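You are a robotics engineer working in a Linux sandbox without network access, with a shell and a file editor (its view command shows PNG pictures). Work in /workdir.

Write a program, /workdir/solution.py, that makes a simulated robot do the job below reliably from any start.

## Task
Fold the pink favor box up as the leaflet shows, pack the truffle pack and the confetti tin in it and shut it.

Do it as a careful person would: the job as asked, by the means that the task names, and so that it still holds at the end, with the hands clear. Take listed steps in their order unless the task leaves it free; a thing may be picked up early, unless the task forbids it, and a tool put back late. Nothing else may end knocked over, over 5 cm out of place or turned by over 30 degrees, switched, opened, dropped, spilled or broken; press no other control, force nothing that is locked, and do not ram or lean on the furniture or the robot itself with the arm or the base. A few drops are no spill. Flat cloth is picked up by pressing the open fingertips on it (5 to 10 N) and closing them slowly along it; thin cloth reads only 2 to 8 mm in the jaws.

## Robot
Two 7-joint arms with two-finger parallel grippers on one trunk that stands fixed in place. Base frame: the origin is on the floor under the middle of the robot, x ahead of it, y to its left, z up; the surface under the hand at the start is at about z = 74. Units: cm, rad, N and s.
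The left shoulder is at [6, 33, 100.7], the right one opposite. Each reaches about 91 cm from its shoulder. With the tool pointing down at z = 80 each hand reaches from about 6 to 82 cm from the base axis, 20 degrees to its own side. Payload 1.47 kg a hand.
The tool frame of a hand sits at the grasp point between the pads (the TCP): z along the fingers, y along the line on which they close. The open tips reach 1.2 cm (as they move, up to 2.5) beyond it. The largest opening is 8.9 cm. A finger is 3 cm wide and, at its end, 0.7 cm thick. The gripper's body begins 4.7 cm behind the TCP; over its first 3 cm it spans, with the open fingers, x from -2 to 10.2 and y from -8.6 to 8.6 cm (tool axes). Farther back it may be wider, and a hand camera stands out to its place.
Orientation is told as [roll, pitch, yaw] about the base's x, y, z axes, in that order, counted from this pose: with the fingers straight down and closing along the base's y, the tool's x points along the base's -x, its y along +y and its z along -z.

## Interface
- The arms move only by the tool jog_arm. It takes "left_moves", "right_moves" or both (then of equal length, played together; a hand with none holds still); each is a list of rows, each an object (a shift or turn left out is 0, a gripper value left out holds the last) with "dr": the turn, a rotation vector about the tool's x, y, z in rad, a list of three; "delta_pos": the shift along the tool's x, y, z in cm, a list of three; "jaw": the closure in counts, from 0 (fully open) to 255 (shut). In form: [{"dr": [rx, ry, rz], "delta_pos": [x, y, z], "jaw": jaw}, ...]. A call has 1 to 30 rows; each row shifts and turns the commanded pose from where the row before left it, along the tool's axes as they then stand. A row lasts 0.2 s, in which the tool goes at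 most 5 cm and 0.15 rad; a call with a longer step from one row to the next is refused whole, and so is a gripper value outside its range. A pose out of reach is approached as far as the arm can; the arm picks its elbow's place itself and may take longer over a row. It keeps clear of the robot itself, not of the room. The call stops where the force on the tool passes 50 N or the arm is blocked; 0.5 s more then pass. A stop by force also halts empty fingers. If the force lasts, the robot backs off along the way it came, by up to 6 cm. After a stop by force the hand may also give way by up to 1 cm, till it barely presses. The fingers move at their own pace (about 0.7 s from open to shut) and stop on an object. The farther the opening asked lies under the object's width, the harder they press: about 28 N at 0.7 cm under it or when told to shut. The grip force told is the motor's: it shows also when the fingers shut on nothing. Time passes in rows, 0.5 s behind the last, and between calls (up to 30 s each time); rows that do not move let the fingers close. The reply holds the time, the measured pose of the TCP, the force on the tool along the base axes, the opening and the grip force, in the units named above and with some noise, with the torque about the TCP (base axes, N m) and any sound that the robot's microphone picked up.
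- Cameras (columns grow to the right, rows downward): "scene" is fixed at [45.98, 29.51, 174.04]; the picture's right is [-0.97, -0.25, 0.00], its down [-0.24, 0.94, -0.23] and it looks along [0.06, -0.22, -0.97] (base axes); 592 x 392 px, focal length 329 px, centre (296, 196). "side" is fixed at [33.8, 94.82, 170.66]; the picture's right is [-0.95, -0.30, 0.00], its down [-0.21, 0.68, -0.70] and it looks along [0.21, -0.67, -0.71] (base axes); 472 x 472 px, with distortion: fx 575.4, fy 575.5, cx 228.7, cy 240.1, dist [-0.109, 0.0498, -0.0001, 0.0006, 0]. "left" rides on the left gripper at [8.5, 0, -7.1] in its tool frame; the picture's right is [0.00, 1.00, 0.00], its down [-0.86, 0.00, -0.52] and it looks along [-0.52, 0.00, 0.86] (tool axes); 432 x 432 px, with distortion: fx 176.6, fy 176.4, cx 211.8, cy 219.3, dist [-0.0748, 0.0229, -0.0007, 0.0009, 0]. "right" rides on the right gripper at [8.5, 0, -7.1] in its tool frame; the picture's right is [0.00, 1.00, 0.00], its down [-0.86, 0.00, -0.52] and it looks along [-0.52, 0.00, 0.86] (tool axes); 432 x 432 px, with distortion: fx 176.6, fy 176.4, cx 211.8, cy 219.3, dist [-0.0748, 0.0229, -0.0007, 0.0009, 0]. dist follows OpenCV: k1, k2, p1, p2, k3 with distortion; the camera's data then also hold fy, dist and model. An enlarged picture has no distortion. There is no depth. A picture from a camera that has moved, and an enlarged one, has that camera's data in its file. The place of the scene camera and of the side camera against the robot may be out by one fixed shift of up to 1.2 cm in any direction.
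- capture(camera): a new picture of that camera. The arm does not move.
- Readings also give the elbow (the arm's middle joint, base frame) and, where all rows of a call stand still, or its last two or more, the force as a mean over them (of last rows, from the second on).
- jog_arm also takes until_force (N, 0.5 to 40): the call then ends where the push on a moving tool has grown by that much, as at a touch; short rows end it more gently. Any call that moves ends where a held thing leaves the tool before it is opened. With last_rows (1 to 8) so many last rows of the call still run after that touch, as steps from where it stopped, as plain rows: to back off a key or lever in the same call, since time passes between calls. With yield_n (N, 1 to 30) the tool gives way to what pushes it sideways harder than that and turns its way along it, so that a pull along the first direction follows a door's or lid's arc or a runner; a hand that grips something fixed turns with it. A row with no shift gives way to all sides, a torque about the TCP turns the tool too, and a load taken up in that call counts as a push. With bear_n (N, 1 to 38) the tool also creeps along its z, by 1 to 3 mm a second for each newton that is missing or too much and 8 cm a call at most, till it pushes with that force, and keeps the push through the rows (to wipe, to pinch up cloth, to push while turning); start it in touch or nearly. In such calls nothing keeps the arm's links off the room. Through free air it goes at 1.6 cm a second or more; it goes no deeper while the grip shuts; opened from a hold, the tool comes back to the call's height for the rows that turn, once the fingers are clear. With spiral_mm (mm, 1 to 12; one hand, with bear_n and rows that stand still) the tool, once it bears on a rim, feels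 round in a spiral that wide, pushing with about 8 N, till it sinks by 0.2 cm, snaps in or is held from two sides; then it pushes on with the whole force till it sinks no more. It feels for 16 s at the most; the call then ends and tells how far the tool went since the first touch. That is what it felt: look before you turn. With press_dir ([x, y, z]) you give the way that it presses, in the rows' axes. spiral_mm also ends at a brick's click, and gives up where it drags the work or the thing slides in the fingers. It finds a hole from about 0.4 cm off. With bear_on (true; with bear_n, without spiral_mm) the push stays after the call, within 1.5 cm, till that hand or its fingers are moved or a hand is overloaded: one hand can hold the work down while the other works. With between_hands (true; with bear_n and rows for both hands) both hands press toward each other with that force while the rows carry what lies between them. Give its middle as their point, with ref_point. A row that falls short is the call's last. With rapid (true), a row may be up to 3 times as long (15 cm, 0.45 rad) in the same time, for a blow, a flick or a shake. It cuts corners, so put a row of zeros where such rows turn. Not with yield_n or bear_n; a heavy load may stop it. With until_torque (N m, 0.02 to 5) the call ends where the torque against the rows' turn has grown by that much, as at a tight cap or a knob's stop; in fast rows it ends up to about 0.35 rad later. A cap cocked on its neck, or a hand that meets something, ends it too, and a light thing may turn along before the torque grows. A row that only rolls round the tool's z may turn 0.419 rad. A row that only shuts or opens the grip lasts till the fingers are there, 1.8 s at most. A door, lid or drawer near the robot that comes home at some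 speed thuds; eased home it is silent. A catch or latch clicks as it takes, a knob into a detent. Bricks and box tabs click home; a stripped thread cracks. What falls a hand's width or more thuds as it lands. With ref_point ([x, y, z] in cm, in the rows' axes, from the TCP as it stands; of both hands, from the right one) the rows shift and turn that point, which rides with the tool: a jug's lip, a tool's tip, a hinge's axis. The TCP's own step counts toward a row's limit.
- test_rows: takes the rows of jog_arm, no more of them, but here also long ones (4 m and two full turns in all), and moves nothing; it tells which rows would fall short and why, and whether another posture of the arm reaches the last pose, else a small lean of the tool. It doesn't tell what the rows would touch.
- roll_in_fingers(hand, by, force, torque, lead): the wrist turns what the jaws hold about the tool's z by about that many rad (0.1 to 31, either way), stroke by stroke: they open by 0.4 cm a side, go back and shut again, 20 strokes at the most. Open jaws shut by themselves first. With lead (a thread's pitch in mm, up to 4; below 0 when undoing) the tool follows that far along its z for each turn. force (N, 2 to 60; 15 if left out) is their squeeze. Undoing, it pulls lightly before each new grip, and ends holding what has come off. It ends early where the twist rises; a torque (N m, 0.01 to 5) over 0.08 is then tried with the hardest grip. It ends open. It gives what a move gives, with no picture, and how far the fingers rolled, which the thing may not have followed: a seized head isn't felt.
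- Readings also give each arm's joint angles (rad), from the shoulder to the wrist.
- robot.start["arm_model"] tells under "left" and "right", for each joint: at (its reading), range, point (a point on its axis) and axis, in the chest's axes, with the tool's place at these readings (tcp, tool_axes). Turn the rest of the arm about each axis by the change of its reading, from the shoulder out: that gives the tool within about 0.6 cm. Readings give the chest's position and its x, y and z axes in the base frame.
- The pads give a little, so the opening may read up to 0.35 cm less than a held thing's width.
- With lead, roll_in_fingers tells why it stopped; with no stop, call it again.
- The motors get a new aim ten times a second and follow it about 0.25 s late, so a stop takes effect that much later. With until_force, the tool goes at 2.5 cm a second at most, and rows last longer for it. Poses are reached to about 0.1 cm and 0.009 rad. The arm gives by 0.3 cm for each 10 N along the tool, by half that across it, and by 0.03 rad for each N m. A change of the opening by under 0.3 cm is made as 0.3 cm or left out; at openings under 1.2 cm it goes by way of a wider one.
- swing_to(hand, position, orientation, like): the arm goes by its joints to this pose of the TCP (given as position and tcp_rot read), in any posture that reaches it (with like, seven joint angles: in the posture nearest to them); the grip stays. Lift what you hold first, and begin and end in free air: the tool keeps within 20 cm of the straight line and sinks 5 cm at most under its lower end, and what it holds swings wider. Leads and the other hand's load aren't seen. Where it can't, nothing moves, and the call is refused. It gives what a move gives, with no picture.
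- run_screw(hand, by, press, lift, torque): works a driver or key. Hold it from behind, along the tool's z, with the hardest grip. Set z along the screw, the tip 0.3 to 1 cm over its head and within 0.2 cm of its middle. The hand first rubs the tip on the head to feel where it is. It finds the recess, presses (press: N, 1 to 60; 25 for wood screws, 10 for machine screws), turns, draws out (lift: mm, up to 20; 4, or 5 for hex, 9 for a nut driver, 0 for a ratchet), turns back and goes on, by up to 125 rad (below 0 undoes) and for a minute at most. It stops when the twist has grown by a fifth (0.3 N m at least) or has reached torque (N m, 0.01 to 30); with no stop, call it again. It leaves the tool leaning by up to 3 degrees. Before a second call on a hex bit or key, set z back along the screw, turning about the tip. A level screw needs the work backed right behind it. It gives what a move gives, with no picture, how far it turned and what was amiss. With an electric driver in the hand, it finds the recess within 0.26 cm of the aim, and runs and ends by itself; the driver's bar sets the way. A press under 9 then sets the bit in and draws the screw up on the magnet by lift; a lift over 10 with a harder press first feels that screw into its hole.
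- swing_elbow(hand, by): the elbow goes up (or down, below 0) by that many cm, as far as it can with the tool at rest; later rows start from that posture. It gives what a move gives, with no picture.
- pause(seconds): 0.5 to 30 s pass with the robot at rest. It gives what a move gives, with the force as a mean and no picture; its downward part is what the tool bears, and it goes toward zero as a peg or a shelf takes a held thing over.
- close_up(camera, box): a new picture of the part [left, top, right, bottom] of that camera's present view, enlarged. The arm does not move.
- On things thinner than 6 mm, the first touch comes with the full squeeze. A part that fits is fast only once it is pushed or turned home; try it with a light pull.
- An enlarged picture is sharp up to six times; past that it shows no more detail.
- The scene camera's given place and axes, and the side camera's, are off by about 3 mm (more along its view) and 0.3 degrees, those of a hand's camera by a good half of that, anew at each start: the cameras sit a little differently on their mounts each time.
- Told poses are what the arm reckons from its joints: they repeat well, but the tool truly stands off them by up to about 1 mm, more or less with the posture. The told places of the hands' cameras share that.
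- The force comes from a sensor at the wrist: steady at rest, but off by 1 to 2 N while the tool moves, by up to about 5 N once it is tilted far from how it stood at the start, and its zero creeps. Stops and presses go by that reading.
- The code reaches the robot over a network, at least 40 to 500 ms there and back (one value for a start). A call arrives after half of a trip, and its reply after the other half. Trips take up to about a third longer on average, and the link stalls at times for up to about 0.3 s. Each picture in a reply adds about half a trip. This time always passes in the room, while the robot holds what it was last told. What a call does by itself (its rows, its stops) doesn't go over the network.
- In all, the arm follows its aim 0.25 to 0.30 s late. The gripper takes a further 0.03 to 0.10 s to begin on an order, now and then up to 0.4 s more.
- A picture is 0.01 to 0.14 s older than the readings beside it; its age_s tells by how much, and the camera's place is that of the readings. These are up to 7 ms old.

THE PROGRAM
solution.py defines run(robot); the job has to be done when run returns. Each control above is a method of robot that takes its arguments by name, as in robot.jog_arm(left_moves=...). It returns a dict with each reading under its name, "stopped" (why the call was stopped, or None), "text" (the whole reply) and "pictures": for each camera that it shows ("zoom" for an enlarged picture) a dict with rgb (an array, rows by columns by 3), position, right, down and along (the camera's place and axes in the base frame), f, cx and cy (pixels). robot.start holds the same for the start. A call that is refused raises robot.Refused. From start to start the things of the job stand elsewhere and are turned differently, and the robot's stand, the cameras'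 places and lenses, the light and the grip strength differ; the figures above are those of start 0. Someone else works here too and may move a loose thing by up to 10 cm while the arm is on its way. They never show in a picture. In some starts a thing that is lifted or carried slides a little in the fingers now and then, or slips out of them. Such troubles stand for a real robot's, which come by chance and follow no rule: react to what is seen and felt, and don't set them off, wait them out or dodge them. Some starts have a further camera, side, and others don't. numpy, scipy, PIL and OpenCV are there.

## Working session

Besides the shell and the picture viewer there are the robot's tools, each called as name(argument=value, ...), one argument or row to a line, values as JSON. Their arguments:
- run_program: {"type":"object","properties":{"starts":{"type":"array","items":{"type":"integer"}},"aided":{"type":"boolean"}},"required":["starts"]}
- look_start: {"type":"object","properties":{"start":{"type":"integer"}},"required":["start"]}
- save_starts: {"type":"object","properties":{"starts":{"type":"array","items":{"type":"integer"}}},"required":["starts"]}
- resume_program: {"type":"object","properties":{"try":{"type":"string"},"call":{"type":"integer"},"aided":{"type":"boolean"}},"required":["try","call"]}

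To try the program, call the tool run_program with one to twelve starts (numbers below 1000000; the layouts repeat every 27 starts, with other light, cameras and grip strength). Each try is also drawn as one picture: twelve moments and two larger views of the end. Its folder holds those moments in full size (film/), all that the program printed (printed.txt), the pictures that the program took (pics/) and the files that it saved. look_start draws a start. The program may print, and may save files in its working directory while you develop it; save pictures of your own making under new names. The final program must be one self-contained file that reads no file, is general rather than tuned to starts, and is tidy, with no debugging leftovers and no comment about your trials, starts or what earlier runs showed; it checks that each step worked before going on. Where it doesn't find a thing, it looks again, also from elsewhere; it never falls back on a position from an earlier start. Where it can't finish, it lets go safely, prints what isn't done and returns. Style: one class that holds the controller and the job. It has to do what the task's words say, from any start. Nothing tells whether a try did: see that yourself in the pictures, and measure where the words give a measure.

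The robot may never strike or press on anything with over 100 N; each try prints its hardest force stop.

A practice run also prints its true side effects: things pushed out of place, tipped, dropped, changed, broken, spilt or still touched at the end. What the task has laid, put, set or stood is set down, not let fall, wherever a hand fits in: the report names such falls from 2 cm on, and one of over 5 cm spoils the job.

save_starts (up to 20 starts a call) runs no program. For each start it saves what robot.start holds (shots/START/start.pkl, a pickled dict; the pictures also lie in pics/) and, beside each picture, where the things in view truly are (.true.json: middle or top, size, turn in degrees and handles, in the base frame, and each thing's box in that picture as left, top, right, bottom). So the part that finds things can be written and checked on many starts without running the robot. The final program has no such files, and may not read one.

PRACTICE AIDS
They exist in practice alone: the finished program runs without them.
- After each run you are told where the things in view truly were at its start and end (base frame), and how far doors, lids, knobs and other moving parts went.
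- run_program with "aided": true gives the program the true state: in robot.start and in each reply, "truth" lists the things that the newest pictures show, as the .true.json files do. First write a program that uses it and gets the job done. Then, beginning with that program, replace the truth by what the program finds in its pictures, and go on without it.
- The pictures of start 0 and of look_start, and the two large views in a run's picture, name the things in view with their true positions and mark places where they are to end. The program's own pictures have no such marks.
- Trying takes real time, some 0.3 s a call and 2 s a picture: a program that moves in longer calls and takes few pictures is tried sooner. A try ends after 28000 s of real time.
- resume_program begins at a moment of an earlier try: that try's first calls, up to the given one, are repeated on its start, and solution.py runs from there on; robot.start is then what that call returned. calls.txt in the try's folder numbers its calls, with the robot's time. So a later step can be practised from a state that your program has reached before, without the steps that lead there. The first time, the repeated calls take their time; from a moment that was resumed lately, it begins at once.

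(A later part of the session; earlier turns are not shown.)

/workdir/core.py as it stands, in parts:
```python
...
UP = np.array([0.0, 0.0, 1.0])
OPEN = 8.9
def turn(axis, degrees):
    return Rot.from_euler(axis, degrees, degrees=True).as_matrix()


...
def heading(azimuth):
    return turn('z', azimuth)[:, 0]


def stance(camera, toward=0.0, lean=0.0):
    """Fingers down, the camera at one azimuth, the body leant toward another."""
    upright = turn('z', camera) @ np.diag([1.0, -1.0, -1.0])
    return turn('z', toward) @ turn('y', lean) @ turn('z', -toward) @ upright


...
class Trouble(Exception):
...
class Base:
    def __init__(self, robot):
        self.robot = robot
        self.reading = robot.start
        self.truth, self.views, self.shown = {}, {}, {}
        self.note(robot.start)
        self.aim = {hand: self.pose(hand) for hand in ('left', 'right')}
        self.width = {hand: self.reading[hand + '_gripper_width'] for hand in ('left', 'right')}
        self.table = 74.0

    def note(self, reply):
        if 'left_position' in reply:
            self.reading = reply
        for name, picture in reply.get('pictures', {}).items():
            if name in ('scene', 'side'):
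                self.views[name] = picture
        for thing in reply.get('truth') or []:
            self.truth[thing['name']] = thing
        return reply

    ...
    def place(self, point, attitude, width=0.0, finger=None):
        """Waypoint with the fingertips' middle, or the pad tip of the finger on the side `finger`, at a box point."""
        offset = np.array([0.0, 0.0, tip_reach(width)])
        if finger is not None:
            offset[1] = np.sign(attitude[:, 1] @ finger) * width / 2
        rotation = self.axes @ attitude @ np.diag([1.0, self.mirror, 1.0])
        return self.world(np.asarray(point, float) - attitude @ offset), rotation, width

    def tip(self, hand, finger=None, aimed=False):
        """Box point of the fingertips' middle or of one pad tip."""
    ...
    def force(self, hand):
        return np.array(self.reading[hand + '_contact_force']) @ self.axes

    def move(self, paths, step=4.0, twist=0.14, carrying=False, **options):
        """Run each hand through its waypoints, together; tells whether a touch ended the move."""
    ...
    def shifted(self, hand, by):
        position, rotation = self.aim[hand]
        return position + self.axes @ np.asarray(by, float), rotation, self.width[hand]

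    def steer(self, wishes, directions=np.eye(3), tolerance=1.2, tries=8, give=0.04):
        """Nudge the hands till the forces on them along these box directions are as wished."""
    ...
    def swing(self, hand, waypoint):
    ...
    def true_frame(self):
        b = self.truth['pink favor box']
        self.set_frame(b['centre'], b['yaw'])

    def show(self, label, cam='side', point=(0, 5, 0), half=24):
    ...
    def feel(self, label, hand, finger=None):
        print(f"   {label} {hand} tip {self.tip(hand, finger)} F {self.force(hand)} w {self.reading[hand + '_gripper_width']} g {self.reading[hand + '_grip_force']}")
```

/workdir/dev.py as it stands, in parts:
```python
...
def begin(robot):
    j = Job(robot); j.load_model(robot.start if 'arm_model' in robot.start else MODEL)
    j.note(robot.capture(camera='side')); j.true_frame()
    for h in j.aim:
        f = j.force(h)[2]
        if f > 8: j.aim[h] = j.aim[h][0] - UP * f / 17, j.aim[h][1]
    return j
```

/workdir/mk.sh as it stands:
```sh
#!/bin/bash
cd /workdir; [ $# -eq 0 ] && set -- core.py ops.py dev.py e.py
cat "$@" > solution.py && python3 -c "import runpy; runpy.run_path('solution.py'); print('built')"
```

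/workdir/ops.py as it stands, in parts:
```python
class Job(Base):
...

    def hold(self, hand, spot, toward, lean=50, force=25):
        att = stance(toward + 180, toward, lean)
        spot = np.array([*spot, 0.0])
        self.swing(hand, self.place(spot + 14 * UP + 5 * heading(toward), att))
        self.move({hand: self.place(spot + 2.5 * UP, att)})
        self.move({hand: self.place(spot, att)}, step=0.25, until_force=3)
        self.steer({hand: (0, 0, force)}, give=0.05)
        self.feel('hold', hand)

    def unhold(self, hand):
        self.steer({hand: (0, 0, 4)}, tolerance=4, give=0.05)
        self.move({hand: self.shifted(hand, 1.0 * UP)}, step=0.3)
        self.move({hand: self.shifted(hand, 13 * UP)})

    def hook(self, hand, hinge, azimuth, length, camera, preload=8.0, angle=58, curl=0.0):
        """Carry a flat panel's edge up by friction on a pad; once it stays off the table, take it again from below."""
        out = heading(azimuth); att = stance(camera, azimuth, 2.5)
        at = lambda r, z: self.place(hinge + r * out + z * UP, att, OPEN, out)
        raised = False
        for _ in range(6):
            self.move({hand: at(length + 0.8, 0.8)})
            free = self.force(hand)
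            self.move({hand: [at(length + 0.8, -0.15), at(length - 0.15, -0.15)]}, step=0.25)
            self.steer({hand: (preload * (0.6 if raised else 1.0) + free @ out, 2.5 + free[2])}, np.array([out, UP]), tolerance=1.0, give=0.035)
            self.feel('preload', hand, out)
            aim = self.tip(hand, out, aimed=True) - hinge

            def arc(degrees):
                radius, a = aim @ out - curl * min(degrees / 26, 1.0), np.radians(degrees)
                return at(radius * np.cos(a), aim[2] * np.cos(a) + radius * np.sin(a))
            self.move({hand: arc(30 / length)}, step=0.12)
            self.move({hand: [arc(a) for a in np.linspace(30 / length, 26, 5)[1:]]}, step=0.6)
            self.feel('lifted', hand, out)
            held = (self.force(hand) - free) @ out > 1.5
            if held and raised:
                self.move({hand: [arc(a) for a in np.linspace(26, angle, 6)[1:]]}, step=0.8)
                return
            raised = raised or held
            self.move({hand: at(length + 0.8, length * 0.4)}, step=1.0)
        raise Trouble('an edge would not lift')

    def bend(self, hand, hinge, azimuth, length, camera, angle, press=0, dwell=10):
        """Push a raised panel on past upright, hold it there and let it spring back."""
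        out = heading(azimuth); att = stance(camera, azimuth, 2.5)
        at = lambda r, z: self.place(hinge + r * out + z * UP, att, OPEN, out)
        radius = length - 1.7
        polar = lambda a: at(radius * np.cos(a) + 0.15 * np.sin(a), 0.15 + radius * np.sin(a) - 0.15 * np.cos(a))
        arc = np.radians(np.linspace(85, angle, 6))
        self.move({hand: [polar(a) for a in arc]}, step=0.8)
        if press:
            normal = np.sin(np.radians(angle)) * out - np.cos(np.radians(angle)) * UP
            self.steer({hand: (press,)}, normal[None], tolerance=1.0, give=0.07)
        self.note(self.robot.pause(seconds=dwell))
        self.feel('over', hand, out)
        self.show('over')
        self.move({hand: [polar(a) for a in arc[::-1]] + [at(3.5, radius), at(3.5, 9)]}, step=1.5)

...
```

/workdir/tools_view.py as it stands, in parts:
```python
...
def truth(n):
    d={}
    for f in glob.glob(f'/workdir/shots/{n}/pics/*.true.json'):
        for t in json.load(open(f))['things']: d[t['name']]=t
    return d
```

```bash
cd /workdir; cat sheet.py; ls runs/037_start20 runs/037_start20/pics | head -40; tail -30 runs/032_start20/solution.py | cut -c1-200
```

```text
import sys,glob,numpy as np,cv2
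from PIL import Image
# usage: sheet.py run|last  first last  [cols] [height]
d=sorted(glob.glob('/workdir/runs/*'))[-1] if sys.argv[1]=='last' else glob.glob(f'/workdir/runs/{sys.argv[1]}*')[0]
fs=[f for f in sorted(glob.glob(d+'/pics/*.png')) if '/000_' not in f]
print(len(fs))
sel=eval('fs['+sys.argv[2]+']') if ':' in sys.argv[2] else [fs[int(i)] for i in sys.argv[2].split(',')]
cols=int(sys.argv[3]) if len(sys.argv)>3 else 3; H=int(sys.argv[4]) if len(sys.argv)>4 else 400
ims=[]
for f in sel:
    im=np.array(Image.open(f).convert('RGB')); h,w=im.shape[:2]
    if w>h*1.2 and len(sys.argv)<=5: im=im[:,(w-int(h*1.15))//2:(w+int(h*1.15))//2]; h,w=im.shape[:2]
    im=cv2.resize(im,(int(w*H/h),H),interpolation=cv2.INTER_AREA if H<h else cv2.INTER_CUBIC)
    im=(255*(im/255.)**0.85).astype(np.uint8)
    cv2.putText(im,str(fs.index(f)),(3,18),0,0.6,(255,255,0),2); ims.append(im)
W=max(i.shape[1] for i in ims); ims=[np.pad(i,((0,0),(0,W-i.shape[1]),(0,0))) for i in ims]
while len(ims)%cols: ims.append(ims[0]*0)
Image.fromarray(np.vstack([np.hstack(ims[i:i+cols]) for i in range(0,len(ims),cols)])).save('/workdir/tmp/a.png')
runs/037_start20:
calls.txt
film
film.png
pics
printed.txt
solution.py

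runs/037_start20/pics:
232_right.json
232_right.png
233_side.json
233_side.png
238_right.json
238_right.png
240_right.json
240_right.png
242_right.json
242_right.png
245_right.json
245_right.png
247_right.json
247_right.png
249_right.json
249_right.png
251_right.json
251_right.png
253_right.json
253_right.png
255_right.json
255_right.png
258_right.json
258_right.png

def begin(robot):
    j = Job(robot); j.load_model(robot.start if 'arm_model' in robot.start else MODEL)
    j.note(robot.capture(camera='side')); j.true_frame()
    return j


def run(robot):
    j = Job(robot); j.load_model(robot.start); j.true_frame()
    j.hold(j.fore, (0, -5), -90)
    hand = j.aft
    j.show('held'); j.true_frame()
    j.swing(hand, j.place((0, 8, 16), stance(90), OPEN))
    for side in (1, -1):
        edge = (np.array([8.65 * side, 2, 0]), 90 - 90 * side, 5.75, 90)
        j.move({hand: j.place((15.2 * side, 2, 8), stance(90, edge[1], 2.5), OPEN, heading(edge[1]))})
        j.hook(hand, *edge)
        j.bend(hand, *edge, 148, press=15, dwell=30); j.show('side'); j.true_frame()
    j.unhold(j.fore); j.true_frame()
    j.hold(j.fore, (3, -15), -90, force=12)
    for side in (-1, 1):
        j.fold_ear(hand, side, 1); j.show('ear done'); j.true_frame()
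    j.unhold(j.fore)
    j.hold(j.aft, (3, 16), 90, force=12)
    for side in (-1, 1):
        j.fold_ear(j.fore, side, -1); j.show('ear done'); j.true_frame()
    j.unhold(j.aft)
    j.hold(j.aft, (0, 5.0), 90, lean=58, force=25); j.show('held'); j.true_frame()
    j.raise_front(j.fore); j.true_frame()
    j.roll_front(j.fore)
```

View /workdir/start0/pics/000_scene.png

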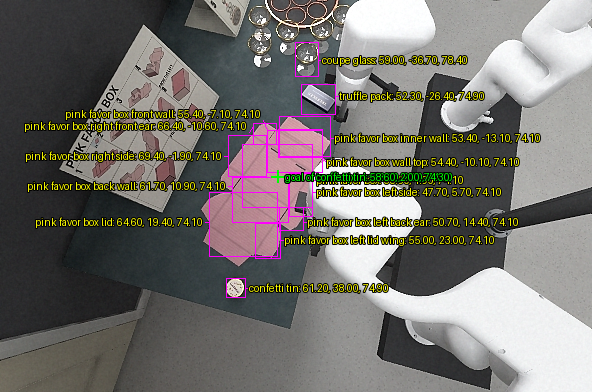

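```bash
cd /workdir && ls runs/037_start20/pics | tail -12; ls runs/037_start20/film; cat runs/037_start20/printed.txt | cut -c1-200 | tail -20; python3 sheet.py 037 -1,-2 2 480
```

```text
247_right.json
247_right.png
249_right.json
249_right.png
251_right.json
251_right.png
253_right.json
253_right.png
255_right.json
255_right.png
258_right.json
258_right.png
00_410s.png
01_410s.png
02_410s.png
03_434s.png
04_434s.png
05_434s.png
06_434s.png
07_434s.png
08_434s.png
09_454s.png
10_454s.png
11_454s.png
   wall right tip [ 0.05 -7.47  4.4 ] F [-1.  -3.1  0.2] w 0.0 g 20.7
425s : fw=85 iw=1 lbe=82 lfe=89 ls=85 rbe=81 rfe=90 rs=92 wt=12 | box [55.5, -4.5, 74.1] 0.0 0
   slid right tip [ 0.08 -6.62  9.5 ] F [-0.4 -1.  -0.1] w 0.0 g 20.8
428s : fw=87 wt=14 | box [55.5, -4.5, 74.1] 0.0 0
   over right tip [ 0.03 -4.32  8.8 ] F [-0.4 -3.9  1.1] w 0.0 g 20.2
431s : fw=90 iw=12 lfe=92 wt=32 | box [55.5, -4.5, 74.1] 0.0 0
   over right tip [ 0.08 -3.14  7.43] F [-1.  -2.2  2.9] w 0.0 g 20.0
434s : lfe=94 wt=60 | box [55.5, -4.5, 74.1] 0.0 0
   open right tip [ 0.05 -2.62  7.21] F [0.8 0.2 2.3] w 6.55 g 1.2
438s : fw=89 iw=9 lfe=93 ls=86 wt=66 | box [55.5, -4.5, 74.1] 0.0 0
   roll right tip [ 0.06 -4.1   1.15] F [0.2 0.7 3.5] w 2.66 g 1.5
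443s : iw=62 lfe=90 ls=90 wt=97 | box [55.5, -4.5, 74.1] 0.0 0
   pinch right tip [ 0.06 -4.81  1.11] F [ 0.4 -0.8  4.3] w 1.96 g 24.5
445s : iw=91 wt=78 | box [55.5, -4.5, 74.1] 0.0 0
   pinch right tip [ 0.04 -5.12  1.13] F [1.7 0.3 2. ] w 1.63 g 15.9
447s : fw=90 iw=109 wt=71 | box [55.5, -4.5, 74.1] 0.0 0
   pinch right tip [ 0.05 -5.82  1.14] F [ 0.8 -2.4  0.9] w 0.93 g 17.9
449s :  | box [55.5, -4.5, 74.1] 0.0 0
454s free: iw=103 wt=76 | box [55.5, -4.5, 74.1] 0.0 0
12
```

View /workdir/runs/037_start20/film.png

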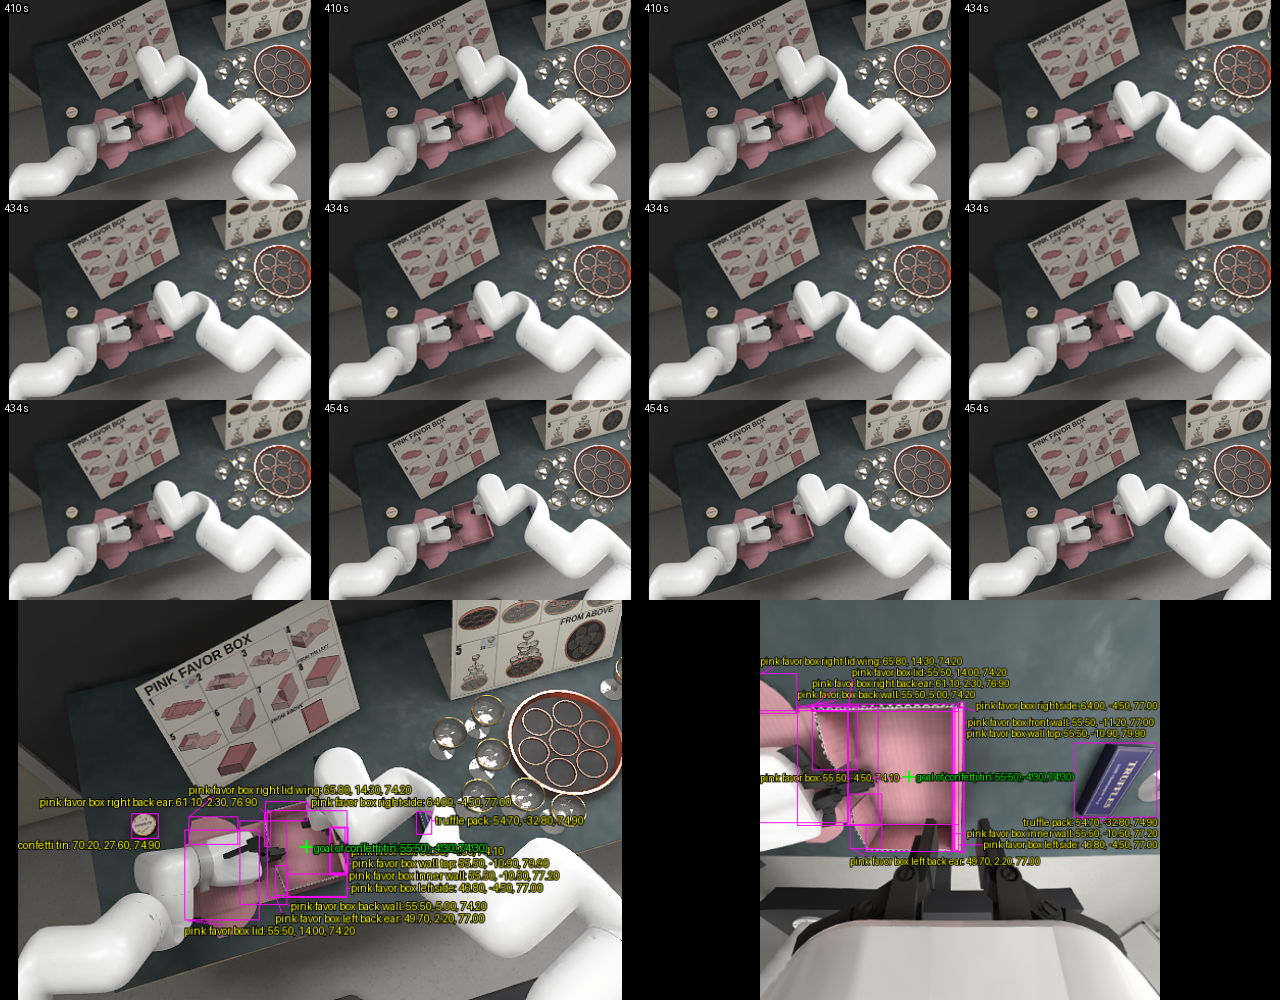

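```bash
cd /workdir
python3 - <<'EOF'
s=open('core.py').read()
s=s.replace("""            self.reading = reply
        for name""","""            self.reading = reply
        for line in reply.get('text', '').split('\\n'):
            if re.search('sound|click|heard|thud|crack|snap', line):
                print('      SOUND', line[:200])
        for name""")
open('core.py','w').write(s)
s=open('ops.py').read()
old=s[s.index("    def hook("):s.index("    def bend(")]
new='''    def hook(self, hand, hinge, azimuth, length, camera, preload=8.0, angle=58, curl=0.0, width=OPEN, lean=2.5):
        """Carry a flat panel's edge up by friction on a pad; once it stays off the table, take it again from below."""
        out = heading(azimuth); att = stance(camera, azimuth, lean)
        at = lambda r, z: self.place(hinge + r * out + z * UP, att, width, out)
        raised = False
        for _ in range(6):
            self.move({hand: at(length + 0.8, 0.8)})
            free = self.force(hand)
            self.move({hand: [at(length + 0.8, -0.15), at(length - 0.15, -0.15)]}, step=0.25)
            self.steer({hand: (preload * (0.6 if raised else 1.0) + free @ out, 2.5 + free[2])}, np.array([out, UP]), tolerance=1.0, give=0.035)
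            self.feel('preload', hand, out)
            aim = self.tip(hand, out, aimed=True) - hinge

            def arc(degrees):
                radius, a = aim @ out - curl * min(degrees / 26, 1.0), np.radians(degrees)
                return at(radius * np.cos(a), aim[2] * np.cos(a) + radius * np.sin(a))
            self.move({hand: arc(30 / length)}, step=0.12)
            self.move({hand: [arc(a) for a in np.linspace(30 / length, 26, 5)[1:]]}, step=0.6)
            self.feel('lifted', hand, out)
            held = (self.force(hand) - free) @ out > 1.5
            if held and raised:
                self.move({hand: [arc(a) for a in np.linspace(26, angle, 6)[1:]]}, step=0.8)
                return
            raised = raised or held
            self.move({hand: at(length + 0.8, length * 0.4)}, step=1.0)
        raise Trouble('an edge would not lift')

'''
s=s.replace(old,new)
open('ops.py','w').write(s)
EOF
cat > e.py <<'EOF'


def run(robot):
    j = begin(robot)
    j.unhold(j.aft); j.show('free'); j.true_frame()
    j.hold(j.fore, (0, -1), -90, lean=15, force=25)
    hand = j.aft; out = heading(90); hinge = np.array([0, 6.64, 0.0]); length = 22.86
    att = stance(0, 90, 8)
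    at = lambda r, z: j.place(hinge + r * out + z * UP, att, 4.0, out)
    j.swing(hand, at(length + 0.8, 12))
    j.move({hand: at(length + 0.8, 0.8)})
    free = j.force(hand)
    j.move({hand: [at(length + 0.8, -0.15), at(length - 0.15, -0.15)]}, step=0.25)
    j.steer({hand: (5 + free @ out, 2.5 + free[2])}, np.array([out, UP]), tolerance=1.0, give=0.035)
    j.feel('preload', hand, out)
    aim = j.tip(hand, out, aimed=True) - hinge
    def arc(degrees):
        radius, a = aim @ out - 0.3 * min(degrees / 26, 1.0), np.radians(degrees)
        return at(radius * np.cos(a), aim[2] * np.cos(a) + radius * np.sin(a))
    j.move({hand: arc(30 / length)}, step=0.12)
    for a in (5, 10, 18, 26, 35):
        j.move({hand: arc(a)}, step=0.6)
        j.feel('lift', hand, out); j.show('', 'side', (0, 12, 3))
EOF
./mk.sh
```

```text
built
```

resume_program(
  try="037_start20",
  call=219,
  aided=true,
)

```text
start 20: the program crashed; ended at 506 s after 32 calls; force stops 1, the hardest at 50 N; side effects: favor is still touched; picture: runs/038_start20/film.png
truly, at the start (base frame, cm): pink favor box middle [56.3, -4.6, 74.1], turned 0.0 degrees; truffle pack middle [54.7, -32.8, 74.9], turned 177.0 degrees; pink favor box inside top [56.3, -4.5, 74.3], turned 0.0 degrees; confetti tin middle [70.2, 27.6, 74.9], turned -93.0 degrees; pink favor box left front ear middle [44.8, -13.9, 74.1], turned to -0.0 degrees (shut 90.0, open 0.0); pink favor box inner wall middle [56.3, -20.5, 74.1], turned to -0.0 degrees (shut 90.0, open 0.0); pink favor box wall top middle [56.3, -17.4, 74.1], turned to -0.0 degrees (shut 90.0, open 0.0); pink favor box front wall middle [56.3, -14.2, 74.1], turned to -0.0 degrees (shut 90.0, open 0.0); pink favor box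 left side middle [44.8, -4.6, 74.1], turned to -0.0 degrees (shut 90.0, open 0.0); coupe glass middle [54.1, -41.7, 78.4], turned -90.0 degrees; pink favor box left back ear middle [44.8, 4.6, 74.1], turned to 0.0 degrees (shut 90.0, open 0.0); coupe glass middle [51.5, -51.5, 78.4], turned -90.0 degrees; pink favor box right front ear middle [67.8, -13.9, 74.1], turned to -0.0 degrees (shut 90.0, open 0.0); coupe glass middle [61.9, -48.1, 78.4], turned -90.0 degrees; coupe glass middle [69.3, -41.2, 78.4], turned -90.0 degrees; pink favor box back wall middle [56.3, 4.9, 74.1], turned to -0.0 degrees (shut 90.0, open 0.0)
truly, at the end (base frame, cm): pink favor box middle [54.9, -4.2, 74.2], turned 0.0 degrees; truffle pack middle [54.7, -32.8, 74.9], turned 177.0 degrees; pink favor box inside top [54.9, -4.1, 74.3], turned 0.0 degrees; confetti tin middle [70.2, 27.6, 74.9], turned -93.0 degrees; pink favor box inner wall middle [54.9, -10.2, 77.2], turned to 101.4 degrees (shut 90.0, open 0.0); pink favor box front wall middle [54.9, -10.9, 77.0], turned to 89.6 degrees (shut 90.0, open 0.0); pink favor box wall top middle [54.9, -10.6, 79.9], turned to 77.7 degrees (shut 90.0, open 0.0); pink favor box right front ear middle [60.6, -10.6, 77.0], turned to 89.6 degrees (shut 90.0, open 0.0); pink favor box left front ear middle [49.2, -10.6, 77.0], turned to 89.6 degrees (shut 90.0, open 0.0); pink favor box right side middle [63.5, -4.2, 77.0], turned to 90.5 degrees (shut 90.0, open 0.0); pink favor box left side middle [46.3, -4.3, 77.0], turned to 89.9 degrees (shut 90.0, open 0.0); pink favor box right back ear middle [60.6, 2.5, 77.0], turned to 81.1 degrees (shut 90.0, open 0.0); pink favor box left back ear middle [49.2, 2.5, 77.0], turned to 82.1 degrees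 (shut 90.0, open 0.0); pink favor box back wall middle [54.9, 5.3, 74.1], turned to -0.0 degrees (shut 90.0, open 0.0); pink favor box lid flap middle [54.9, 22.8, 75.3], turned to 0.7 degrees (shut 90.0, open 0.0); pink favor box lid middle [54.9, 14.3, 74.6], turned to 4.3 degrees (shut 90.0, open 0.0)
truly, parts that move: pink favor box left front ear turns from 90 (shut) to 0 (open) degrees: -0 at the start, -0 to 94.4 on the way, 89.6 at the end; pink favor box inner wall turns from 90 (shut) to 0 (open) degrees: -0 at the start, -0 to 109.3 on the way, 101.4 at the end; pink favor box wall top turns from 90 (shut) to 0 (open) degrees: -0 at the start, -0 to 97.2 on the way, 77.7 at the end; pink favor box front wall turns from 90 (shut) to 0 (open) degrees: -0 at the start, -0 to 90.5 on the way, 89.6 at the end; pink favor box left side turns from 90 (shut) to 0 (open) degrees: -0 at the start, -0 to 90.1 on the way, 89.9 at the end; pink favor box left back ear turns from 90 (shut) to 0 (open) degrees: 0 at the start, 0 to 82.2 on the way, 82.1 at the end; pink favor box right front ear turns from 90 (shut) to 0 (open) degrees: -0 at the start, -0 to 90.2 on the way, 89.6 at the end; pink favor box back wall turns from 90 (shut) to 0 (open) degrees: -0 at the start, -0 to 10.8 on the way, -0 at the end
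460s free: fw=90 iw=102 lbe=82 lfe=90 ls=90 rbe=81 rfe=90 rs=91 wt=77 | box [54.9, -4.3, 74.2] 0.0 0
   hold right tip [ 0.54 -1.28  0.81] F [-1.8 -1.4 25.1] w 0.0 g 20.9
   preload left tip [ 0.07 29.55  0.02] F [-0.3  5.7  2.6] w 4.07 g 2.2
   lift left tip [ 0.04 29.48  1.76] F [ 1.2  5.4 -0.6] w 4.07 g 1.8
494s : bw=2 ld=3 | box [54.9, -4.2, 74.1] 0.0 0
   lift left tip [ 0.04 29.19  3.74] F [1.  6.2 0.2] w 4.07 g 2.8
497s : bw=4 ld=6 lf=2 | box [54.9, -4.2, 74.1] 0.0 0
   lift left tip [ 0.05 28.33  6.82] F [0.6 5.9 0.5] w 4.07 g 2.2
499s : bw=8 ld=12 lf=4 wt=78 | box [54.9, -4.2, 74.1] 0.0 0
   lift left tip [ 0.06 27.04  9.65] F [0.  6.  1.4] w 4.07 g 2.9
502s : bw=11 ld=18 lf=6 | box [54.9, -4.2, 74.1] 0.0 0
Traceback (most recent call last):
  File "solution.py", line 446, in run
    j.move({hand: arc(a)}, step=0.6)
    ~~~~~~^^^^^^^^^^^^^^^^^^^^^^^^^^
  File "solution.py", line 148, in move
    raise Trouble('the arm was ' + stop)
<run_path>.Trouble: the arm was stopped in row 6 (right hand): the force on the tool passed its limit at 50 N (the readings are from after the stop); the commanded pose is now the measured one
```

```bash
cd /workdir && python3 sheet.py last -4: 4 330; ls runs/038_start20/film
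```

```text
7
00_410s.png
01_410s.png
02_434s.png
03_434s.png
04_434s.png
05_458s.png
06_458s.png
07_484s.png
08_484s.png
09_484s.png
10_506s.png
11_506s.png
```

View /workdir/runs/038_start20/film.png

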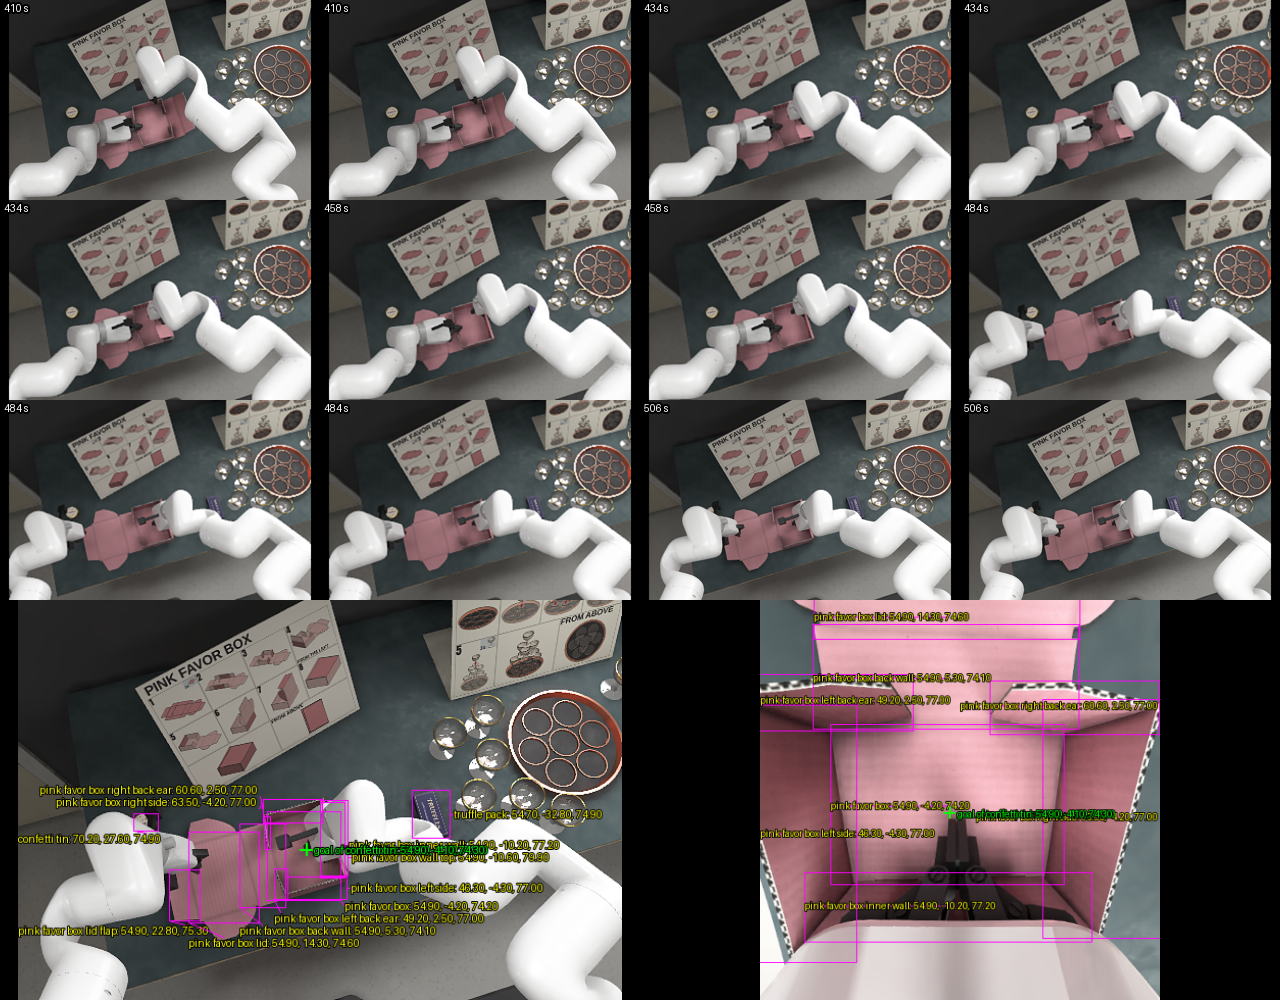

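```bash
cd /workdir
python3 - <<'EOF'
s=open('ops.py').read()
old=s[s.index("    def hold("):s.index("    def hook(")]
new='''    def hold(self, hand, spot, toward, lean=50, force=25):
        att = stance(toward + 180, toward, lean)
        spot = np.array([*spot, 0.0])
        self.swing(hand, self.place(spot + 14 * UP + 5 * heading(toward), att))
        self.move({hand: self.place(spot + (1.4 + 1.6 * np.sin(np.radians(lean))) * UP, att)})
        free = self.force(hand)
        self.move({hand: self.place(spot, att)}, step=0.25, until_force=3)
        self.touch[hand] = self.shifted(hand, 0.3 * UP)
        self.steer({hand: free + force * UP}, give=0.05)
        self.feel('hold %s' % free, hand)

    def unhold(self, hand):
        self.move({hand: self.touch.pop(hand, self.shifted(hand, 1.8 * UP))}, step=0.3)
        self.move({hand: self.shifted(hand, 0.6 * UP)}, step=0.3)
        self.move({hand: self.shifted(hand, 13 * UP)})

'''
s=s.replace(old,new)
s+='''
    def raise_back(self):
        fore, aft = self.fore, self.aft
        hinge = np.array([0, 6.64, 0.15])

        def wall(tilt, width=0.0, lift=0.0):
            spin = turn('x', -tilt)
            return self.place(hinge + spin @ (np.array([0, -6.33, 2.2 + lift]) - hinge), spin @ stance(0), width)

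        def chain(angle, side, radius=20.8, gap=0.0):
            a = np.radians(angle)
            along, normal = np.array([0, np.cos(a), np.sin(a)]), np.array([0, -np.sin(a), np.cos(a)])
            return self.place(hinge + radius * along + side * (0.7 + gap) * normal, stance(0, 90, 35 if side < 0 else 20))
        self.move({fore: [wall(0, 3, 10), wall(0, 3)]}, step=2)
        self.move({fore: wall(0)}, step=0.6)
        self.feel('wall', fore)
        for tilt in (20, 42, 20, 0):
            self.move({fore: [wall(tilt)]} if 0 else {fore: [wall(t) for t in np.linspace(self.tilt, tilt, 5)[1:]]}, step=1.0)
            self.tilt = tilt
            self.feel('tilt T %s' % self.reading[fore + '_ft_torque'], fore); self.show('', 'side', (0, 12, 3))
        self.swing(aft, self.place((0, 34, 14), stance(0, 90, 35)))
        self.move({aft: [self.place((0, 32, 1.2), stance(0, 90, 35)), chain(5, -1)]}, step=2)
        self.move({aft: [chain(a, -1) for a in np.linspace(5, 94, 12)[1:]]}, step=1.5)
        self.feel('up', aft); self.show('', 'side', (0, 12, 3))
        self.move({aft: [chain(a, -1) for a in np.linspace(94, 40, 8)[1:]]}, step=2.5)
        self.show('rest', 'side', (0, 12, 3))
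        self.move({aft: [chain(40, -1, 27), chain(68, 1, 27), chain(68, 1)]})
        self.move({aft: [chain(a, 1) for a in np.linspace(68, 0, 10)[1:]]}, step=1.5)
        self.feel('down', aft); self.show('', 'side', (0, 12, 3))
'''
open('ops.py','w').write(s)
s=open('core.py').read()
s=s.replace("        self.table = 74.0\n","        self.table = 74.0\n        self.touch = {}\n        self.tilt = 0\n")
open('core.py','w').write(s)
EOF
cat > e.py <<'EOF'


def run(robot):
    j = begin(robot)
    j.unhold(j.aft); j.move({j.aft: j.shifted(j.aft, (0, 20, 5))}); j.show('free'); j.true_frame()
    j.raise_back()
EOF
./mk.sh
```

```text
built
```

resume_program(
  try="037_start20",
  call=219,
  aided=true,
)

```text
start 20: the program ran to its end; ended at 507 s after 25 calls; force stops 0; side effects: favor front is still touched; favor inner is still touched; favor flap is still touched; picture: runs/039_start20/film.png
truly, at the start (base frame, cm): pink favor box middle [56.3, -4.6, 74.1], turned 0.0 degrees; truffle pack middle [54.7, -32.8, 74.9], turned 177.0 degrees; pink favor box inside top [56.3, -4.5, 74.3], turned 0.0 degrees; confetti tin middle [70.2, 27.6, 74.9], turned -93.0 degrees; pink favor box left front ear middle [44.8, -13.9, 74.1], turned to -0.0 degrees (shut 90.0, open 0.0); pink favor box inner wall middle [56.3, -20.5, 74.1], turned to -0.0 degrees (shut 90.0, open 0.0); pink favor box wall top middle [56.3, -17.4, 74.1], turned to -0.0 degrees (shut 90.0, open 0.0); pink favor box front wall middle [56.3, -14.2, 74.1], turned to -0.0 degrees (shut 90.0, open 0.0); pink favor box left side middle [44.8, -4.6, 74.1], turned to -0.0 degrees (shut 90.0, open 0.0); coupe glass middle [54.1, -41.7, 78.4], turned -90.0 degrees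; pink favor box left back ear middle [44.8, 4.6, 74.1], turned to 0.0 degrees (shut 90.0, open 0.0); coupe glass middle [51.5, -51.5, 78.4], turned -90.0 degrees; pink favor box right front ear middle [67.8, -13.9, 74.1], turned to -0.0 degrees (shut 90.0, open 0.0); coupe glass middle [61.9, -48.1, 78.4], turned -90.0 degrees; coupe glass middle [69.3, -41.2, 78.4], turned -90.0 degrees; pink favor box back wall middle [56.3, 4.9, 74.1], turned to -0.0 degrees (shut 90.0, open 0.0)
truly, at the end (base frame, cm): pink favor box middle [55.0, -4.2, 74.2], turned 0.0 degrees; truffle pack middle [54.7, -32.8, 74.9], turned 177.0 degrees; pink favor box inside top [55.0, -4.0, 74.3], turned 0.0 degrees; confetti tin middle [70.2, 27.6, 74.9], turned -93.0 degrees; pink favor box wall top middle [55.0, -10.5, 79.9], turned to 78.5 degrees (shut 90.0, open 0.0); pink favor box inner wall middle [55.0, -10.2, 77.2], turned to 101.8 degrees (shut 90.0, open 0.0); pink favor box front wall middle [55.0, -10.9, 77.0], turned to 89.7 degrees (shut 90.0, open 0.0); pink favor box lid flap middle [55.0, 22.9, 74.6], turned to 0.7 degrees (shut 90.0, open 0.0); pink favor box left front ear middle [49.2, -10.5, 77.1], turned to 89.6 degrees (shut 90.0, open 0.0); pink favor box right front ear middle [60.8, -10.5, 77.1], turned to 89.6 degrees (shut 90.0, open 0.0); pink favor box lid middle [55.0, 14.3, 74.5], turned to -3.0 degrees (shut 90.0, open 0.0); pink favor box left side middle [46.3, -4.2, 77.0], turned to 88.7 degrees (shut 90.0, open 0.0); pink favor box right side middle [63.7, -4.2, 77.0], turned to 88.8 degrees (shut 90.0, open 0.0); pink favor box right lid wing middle [65.3, 14.7, 74.5], turned to 0.1 degrees (shut 90.0, open 0.0); pink favor box left lid wing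 middle [44.7, 14.6, 74.5], turned to 0.3 degrees (shut 90.0, open 0.0); pink favor box left back ear middle [49.2, 2.4, 77.1], turned to 83.9 degrees (shut 90.0, open 0.0)
truly, parts that move: pink favor box left front ear turns from 90 (shut) to 0 (open) degrees: -0 at the start, -0 to 90 on the way, 89.6 at the end; pink favor box inner wall turns from 90 (shut) to 0 (open) degrees: -0 at the start, -0 to 102.7 on the way, 101.8 at the end; pink favor box wall top turns from 90 (shut) to 0 (open) degrees: -0 at the start, -0 to 78.6 on the way, 78.5 at the end; pink favor box front wall turns from 90 (shut) to 0 (open) degrees: -0 at the start, -0 to 90.4 on the way, 89.7 at the end; pink favor box left side turns from 90 (shut) to 0 (open) degrees: -0 at the start, -0 to 90 on the way, 88.7 at the end; pink favor box left back ear turns from 90 (shut) to 0 (open) degrees: 0 at the start, 0 to 89.3 on the way, 83.9 at the end; pink favor box right front ear turns from 90 (shut) to 0 (open) degrees: -0 at the start, -0 to 90 on the way, 89.6 at the end; pink favor box back wall turns from 90 (shut) to 0 (open) degrees: -0 at the start, -0 to 85.4 on the way, 34.1 at the end
462s free: fw=90 iw=102 lbe=82 lfe=90 ls=90 rbe=81 rfe=90 rs=91 wt=77 | box [55.0, -4.3, 74.2] 0.0 0
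   wall right tip [-0.01 -6.33  2.13] F [-0.4 -0.2  0.3] w 0.96 g 27.1
   tilt T [0.52, -0.03, 0.02] right tip [-0.01 -4.9   6.53] F [-0.1 -0.4  2.2] w 0.96 g 26.8
471s : bw=14 ld=4 rs=90 wt=79 | box [55.0, -3.7, 76.7] 0.0 18
   tilt T [0.48, 0.13, -0.12] right tip [-0.02 -1.65 10.35] F [ 0.2 -0.2  2.7] w 0.96 g 27.3
474s : bw=37 lbe=85 ls=89 ld=3 rbe=84 rs=89 | box [55.0, -2.4, 78.7] 0.0 40
   tilt T [0.16, -0.04, -0.03] right tip [-0.02 -4.77  6.41] F [-0.2 -0.6  0.9] w 0.96 g 27.2
478s : bw=19 lbe=83 ld=0 | box [55.0, -3.7, 76.4] 0.0 20
   tilt T [0.03, 0.06, -0.03] right tip [ 0.01 -6.2   2.17] F [ 0.5 -0.3  0.4] w 0.96 g 27.5
481s : bw=12 | box [55.0, -4.2, 74.2] 0.0 0
   up left tip [ 0.07  5.79 20.95] F [-0.2  1.1 -0.9] w 0.0 g 20.7
493s : bw=85 lbe=89 ld=10 lf=2 rbe=89 | box [55.0, -4.2, 74.2] 0.0 1
498s rest: lbe=85 ld=2 rbe=85 | box [55.0, -4.2, 74.2] 0.0 0
   down left tip [ 0.01 27.34  0.82] F [ 0.2  0.5 -0.7] w 0.0 g 20.8
506s : bw=34 lbe=84 ld=-3 lf=1 | box [55.0, -4.2, 74.2] 0.0 0
```

```bash
cd /workdir; python3 sheet.py 039 -4: 2 420; tail -3 runs/039_start20/calls.txt
```

```text
10
242 501.3 s jog_arm
243 505.9 s jog_arm
244 506.3 s close_up
```

View /workdir/tmp/a.png

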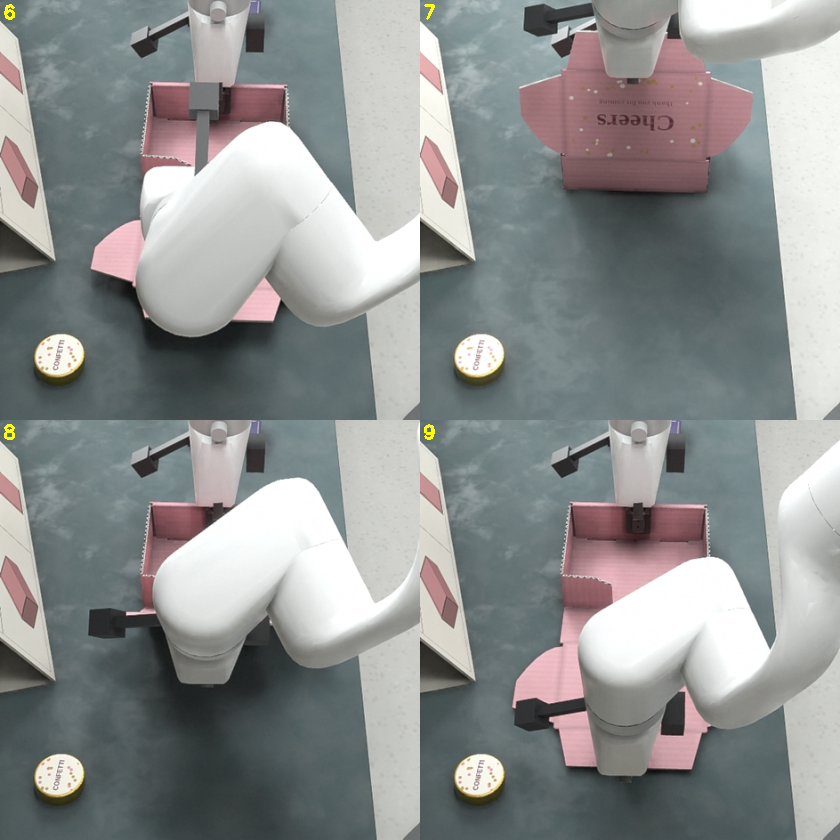

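```bash
cd /workdir
cat >> ops.py <<'EOF'

    def crease(self, hand, hinge, azimuth, length, camera, peak, dwell):
        """Lift a flat panel by its edge, then lay it over with the shut fingertips and let it spring back."""
        out = heading(azimuth); att = stance(camera, azimuth, 8)
        at = lambda r, z: self.place(hinge + r * out + z * UP, att, 4.0, out)
        shut = lambda r, z: self.place(hinge + r * out + z * UP, att, 0.0, -out)
        radius = length - 1.6

        def polar(degrees, back=0.15):
            a = np.radians(degrees)
            return radius * np.cos(a) + back * np.sin(a), 0.15 + radius * np.sin(a) - back * np.cos(a)
        self.swing(hand, at(length + 0.8, 12))
        self.hook(hand, hinge, azimuth, length, camera, width=4.0, lean=8)
        self.move({hand: [at(*polar(a)) for a in (85, 100)]}, step=0.8)
        self.show('pushed', hand)
        self.move({hand: [at(*polar(70)), at(length + 0.5, length), at(length + 0.5, length + 2), shut(length + 1, length + 2), shut(length + 1, 2.4)]}, step=1.5)
        self.show('rest', hand)

        def press(degrees):
            r, z = polar(degrees)
            return shut(r + 0.62, z + 0.09)
        self.move({hand: [press(a) for a in np.linspace(60, peak, 9)]}, step=0.8)
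        self.note(self.robot.pause(seconds=dwell))
        self.feel('over', hand); self.show('over', hand)
        self.move({hand: [press(a) for a in np.linspace(peak, 75, 6)[1:]] + [shut(3.5, length), shut(3.5, 10)]}, step=1.5)
        self.show('free', hand)
EOF
cat > e.py <<'EOF'


def run(robot):
    j = begin(robot)
    fore, aft = j.fore, j.aft
    print(j.truth.get('pink favor box back wall'))
    j.move({aft: j.shifted(aft, (0, 0, -0.7))}, step=0.2); j.feel('press', aft)
    j.note(robot.pause(seconds=5))
    j.move({fore: j.place((0, -6.33, 2.2), stance(0), 6)}, step=1)
    j.move({fore: [j.place((0, -4.5, 8), stance(0), 7), j.place((0, -2, 20), stance(0), 7)]}, step=2)
    j.show('released', 'side', (0, 8, 3)); print(j.truth.get('pink favor box back wall'))
    lid = j.truth['pink favor box lid']; print(lid)
    j.hold(fore, (0, 16.5), -90, lean=35, force=25)
    j.show('held', fore)
    j.move({aft: j.shifted(aft, (0, 0, 1))}, step=0.3); j.move({aft: j.shifted(aft, (0, 4, 12))})
    j.show('aft off', 'side', (0, 12, 3))
    j.crease(aft, np.array([0, 24.65, 0.0]), 90, 4.85, 0, 176, 15)
    j.show('flap', 'side', (0, 12, 3))
EOF
./mk.sh
```

```text
built
```

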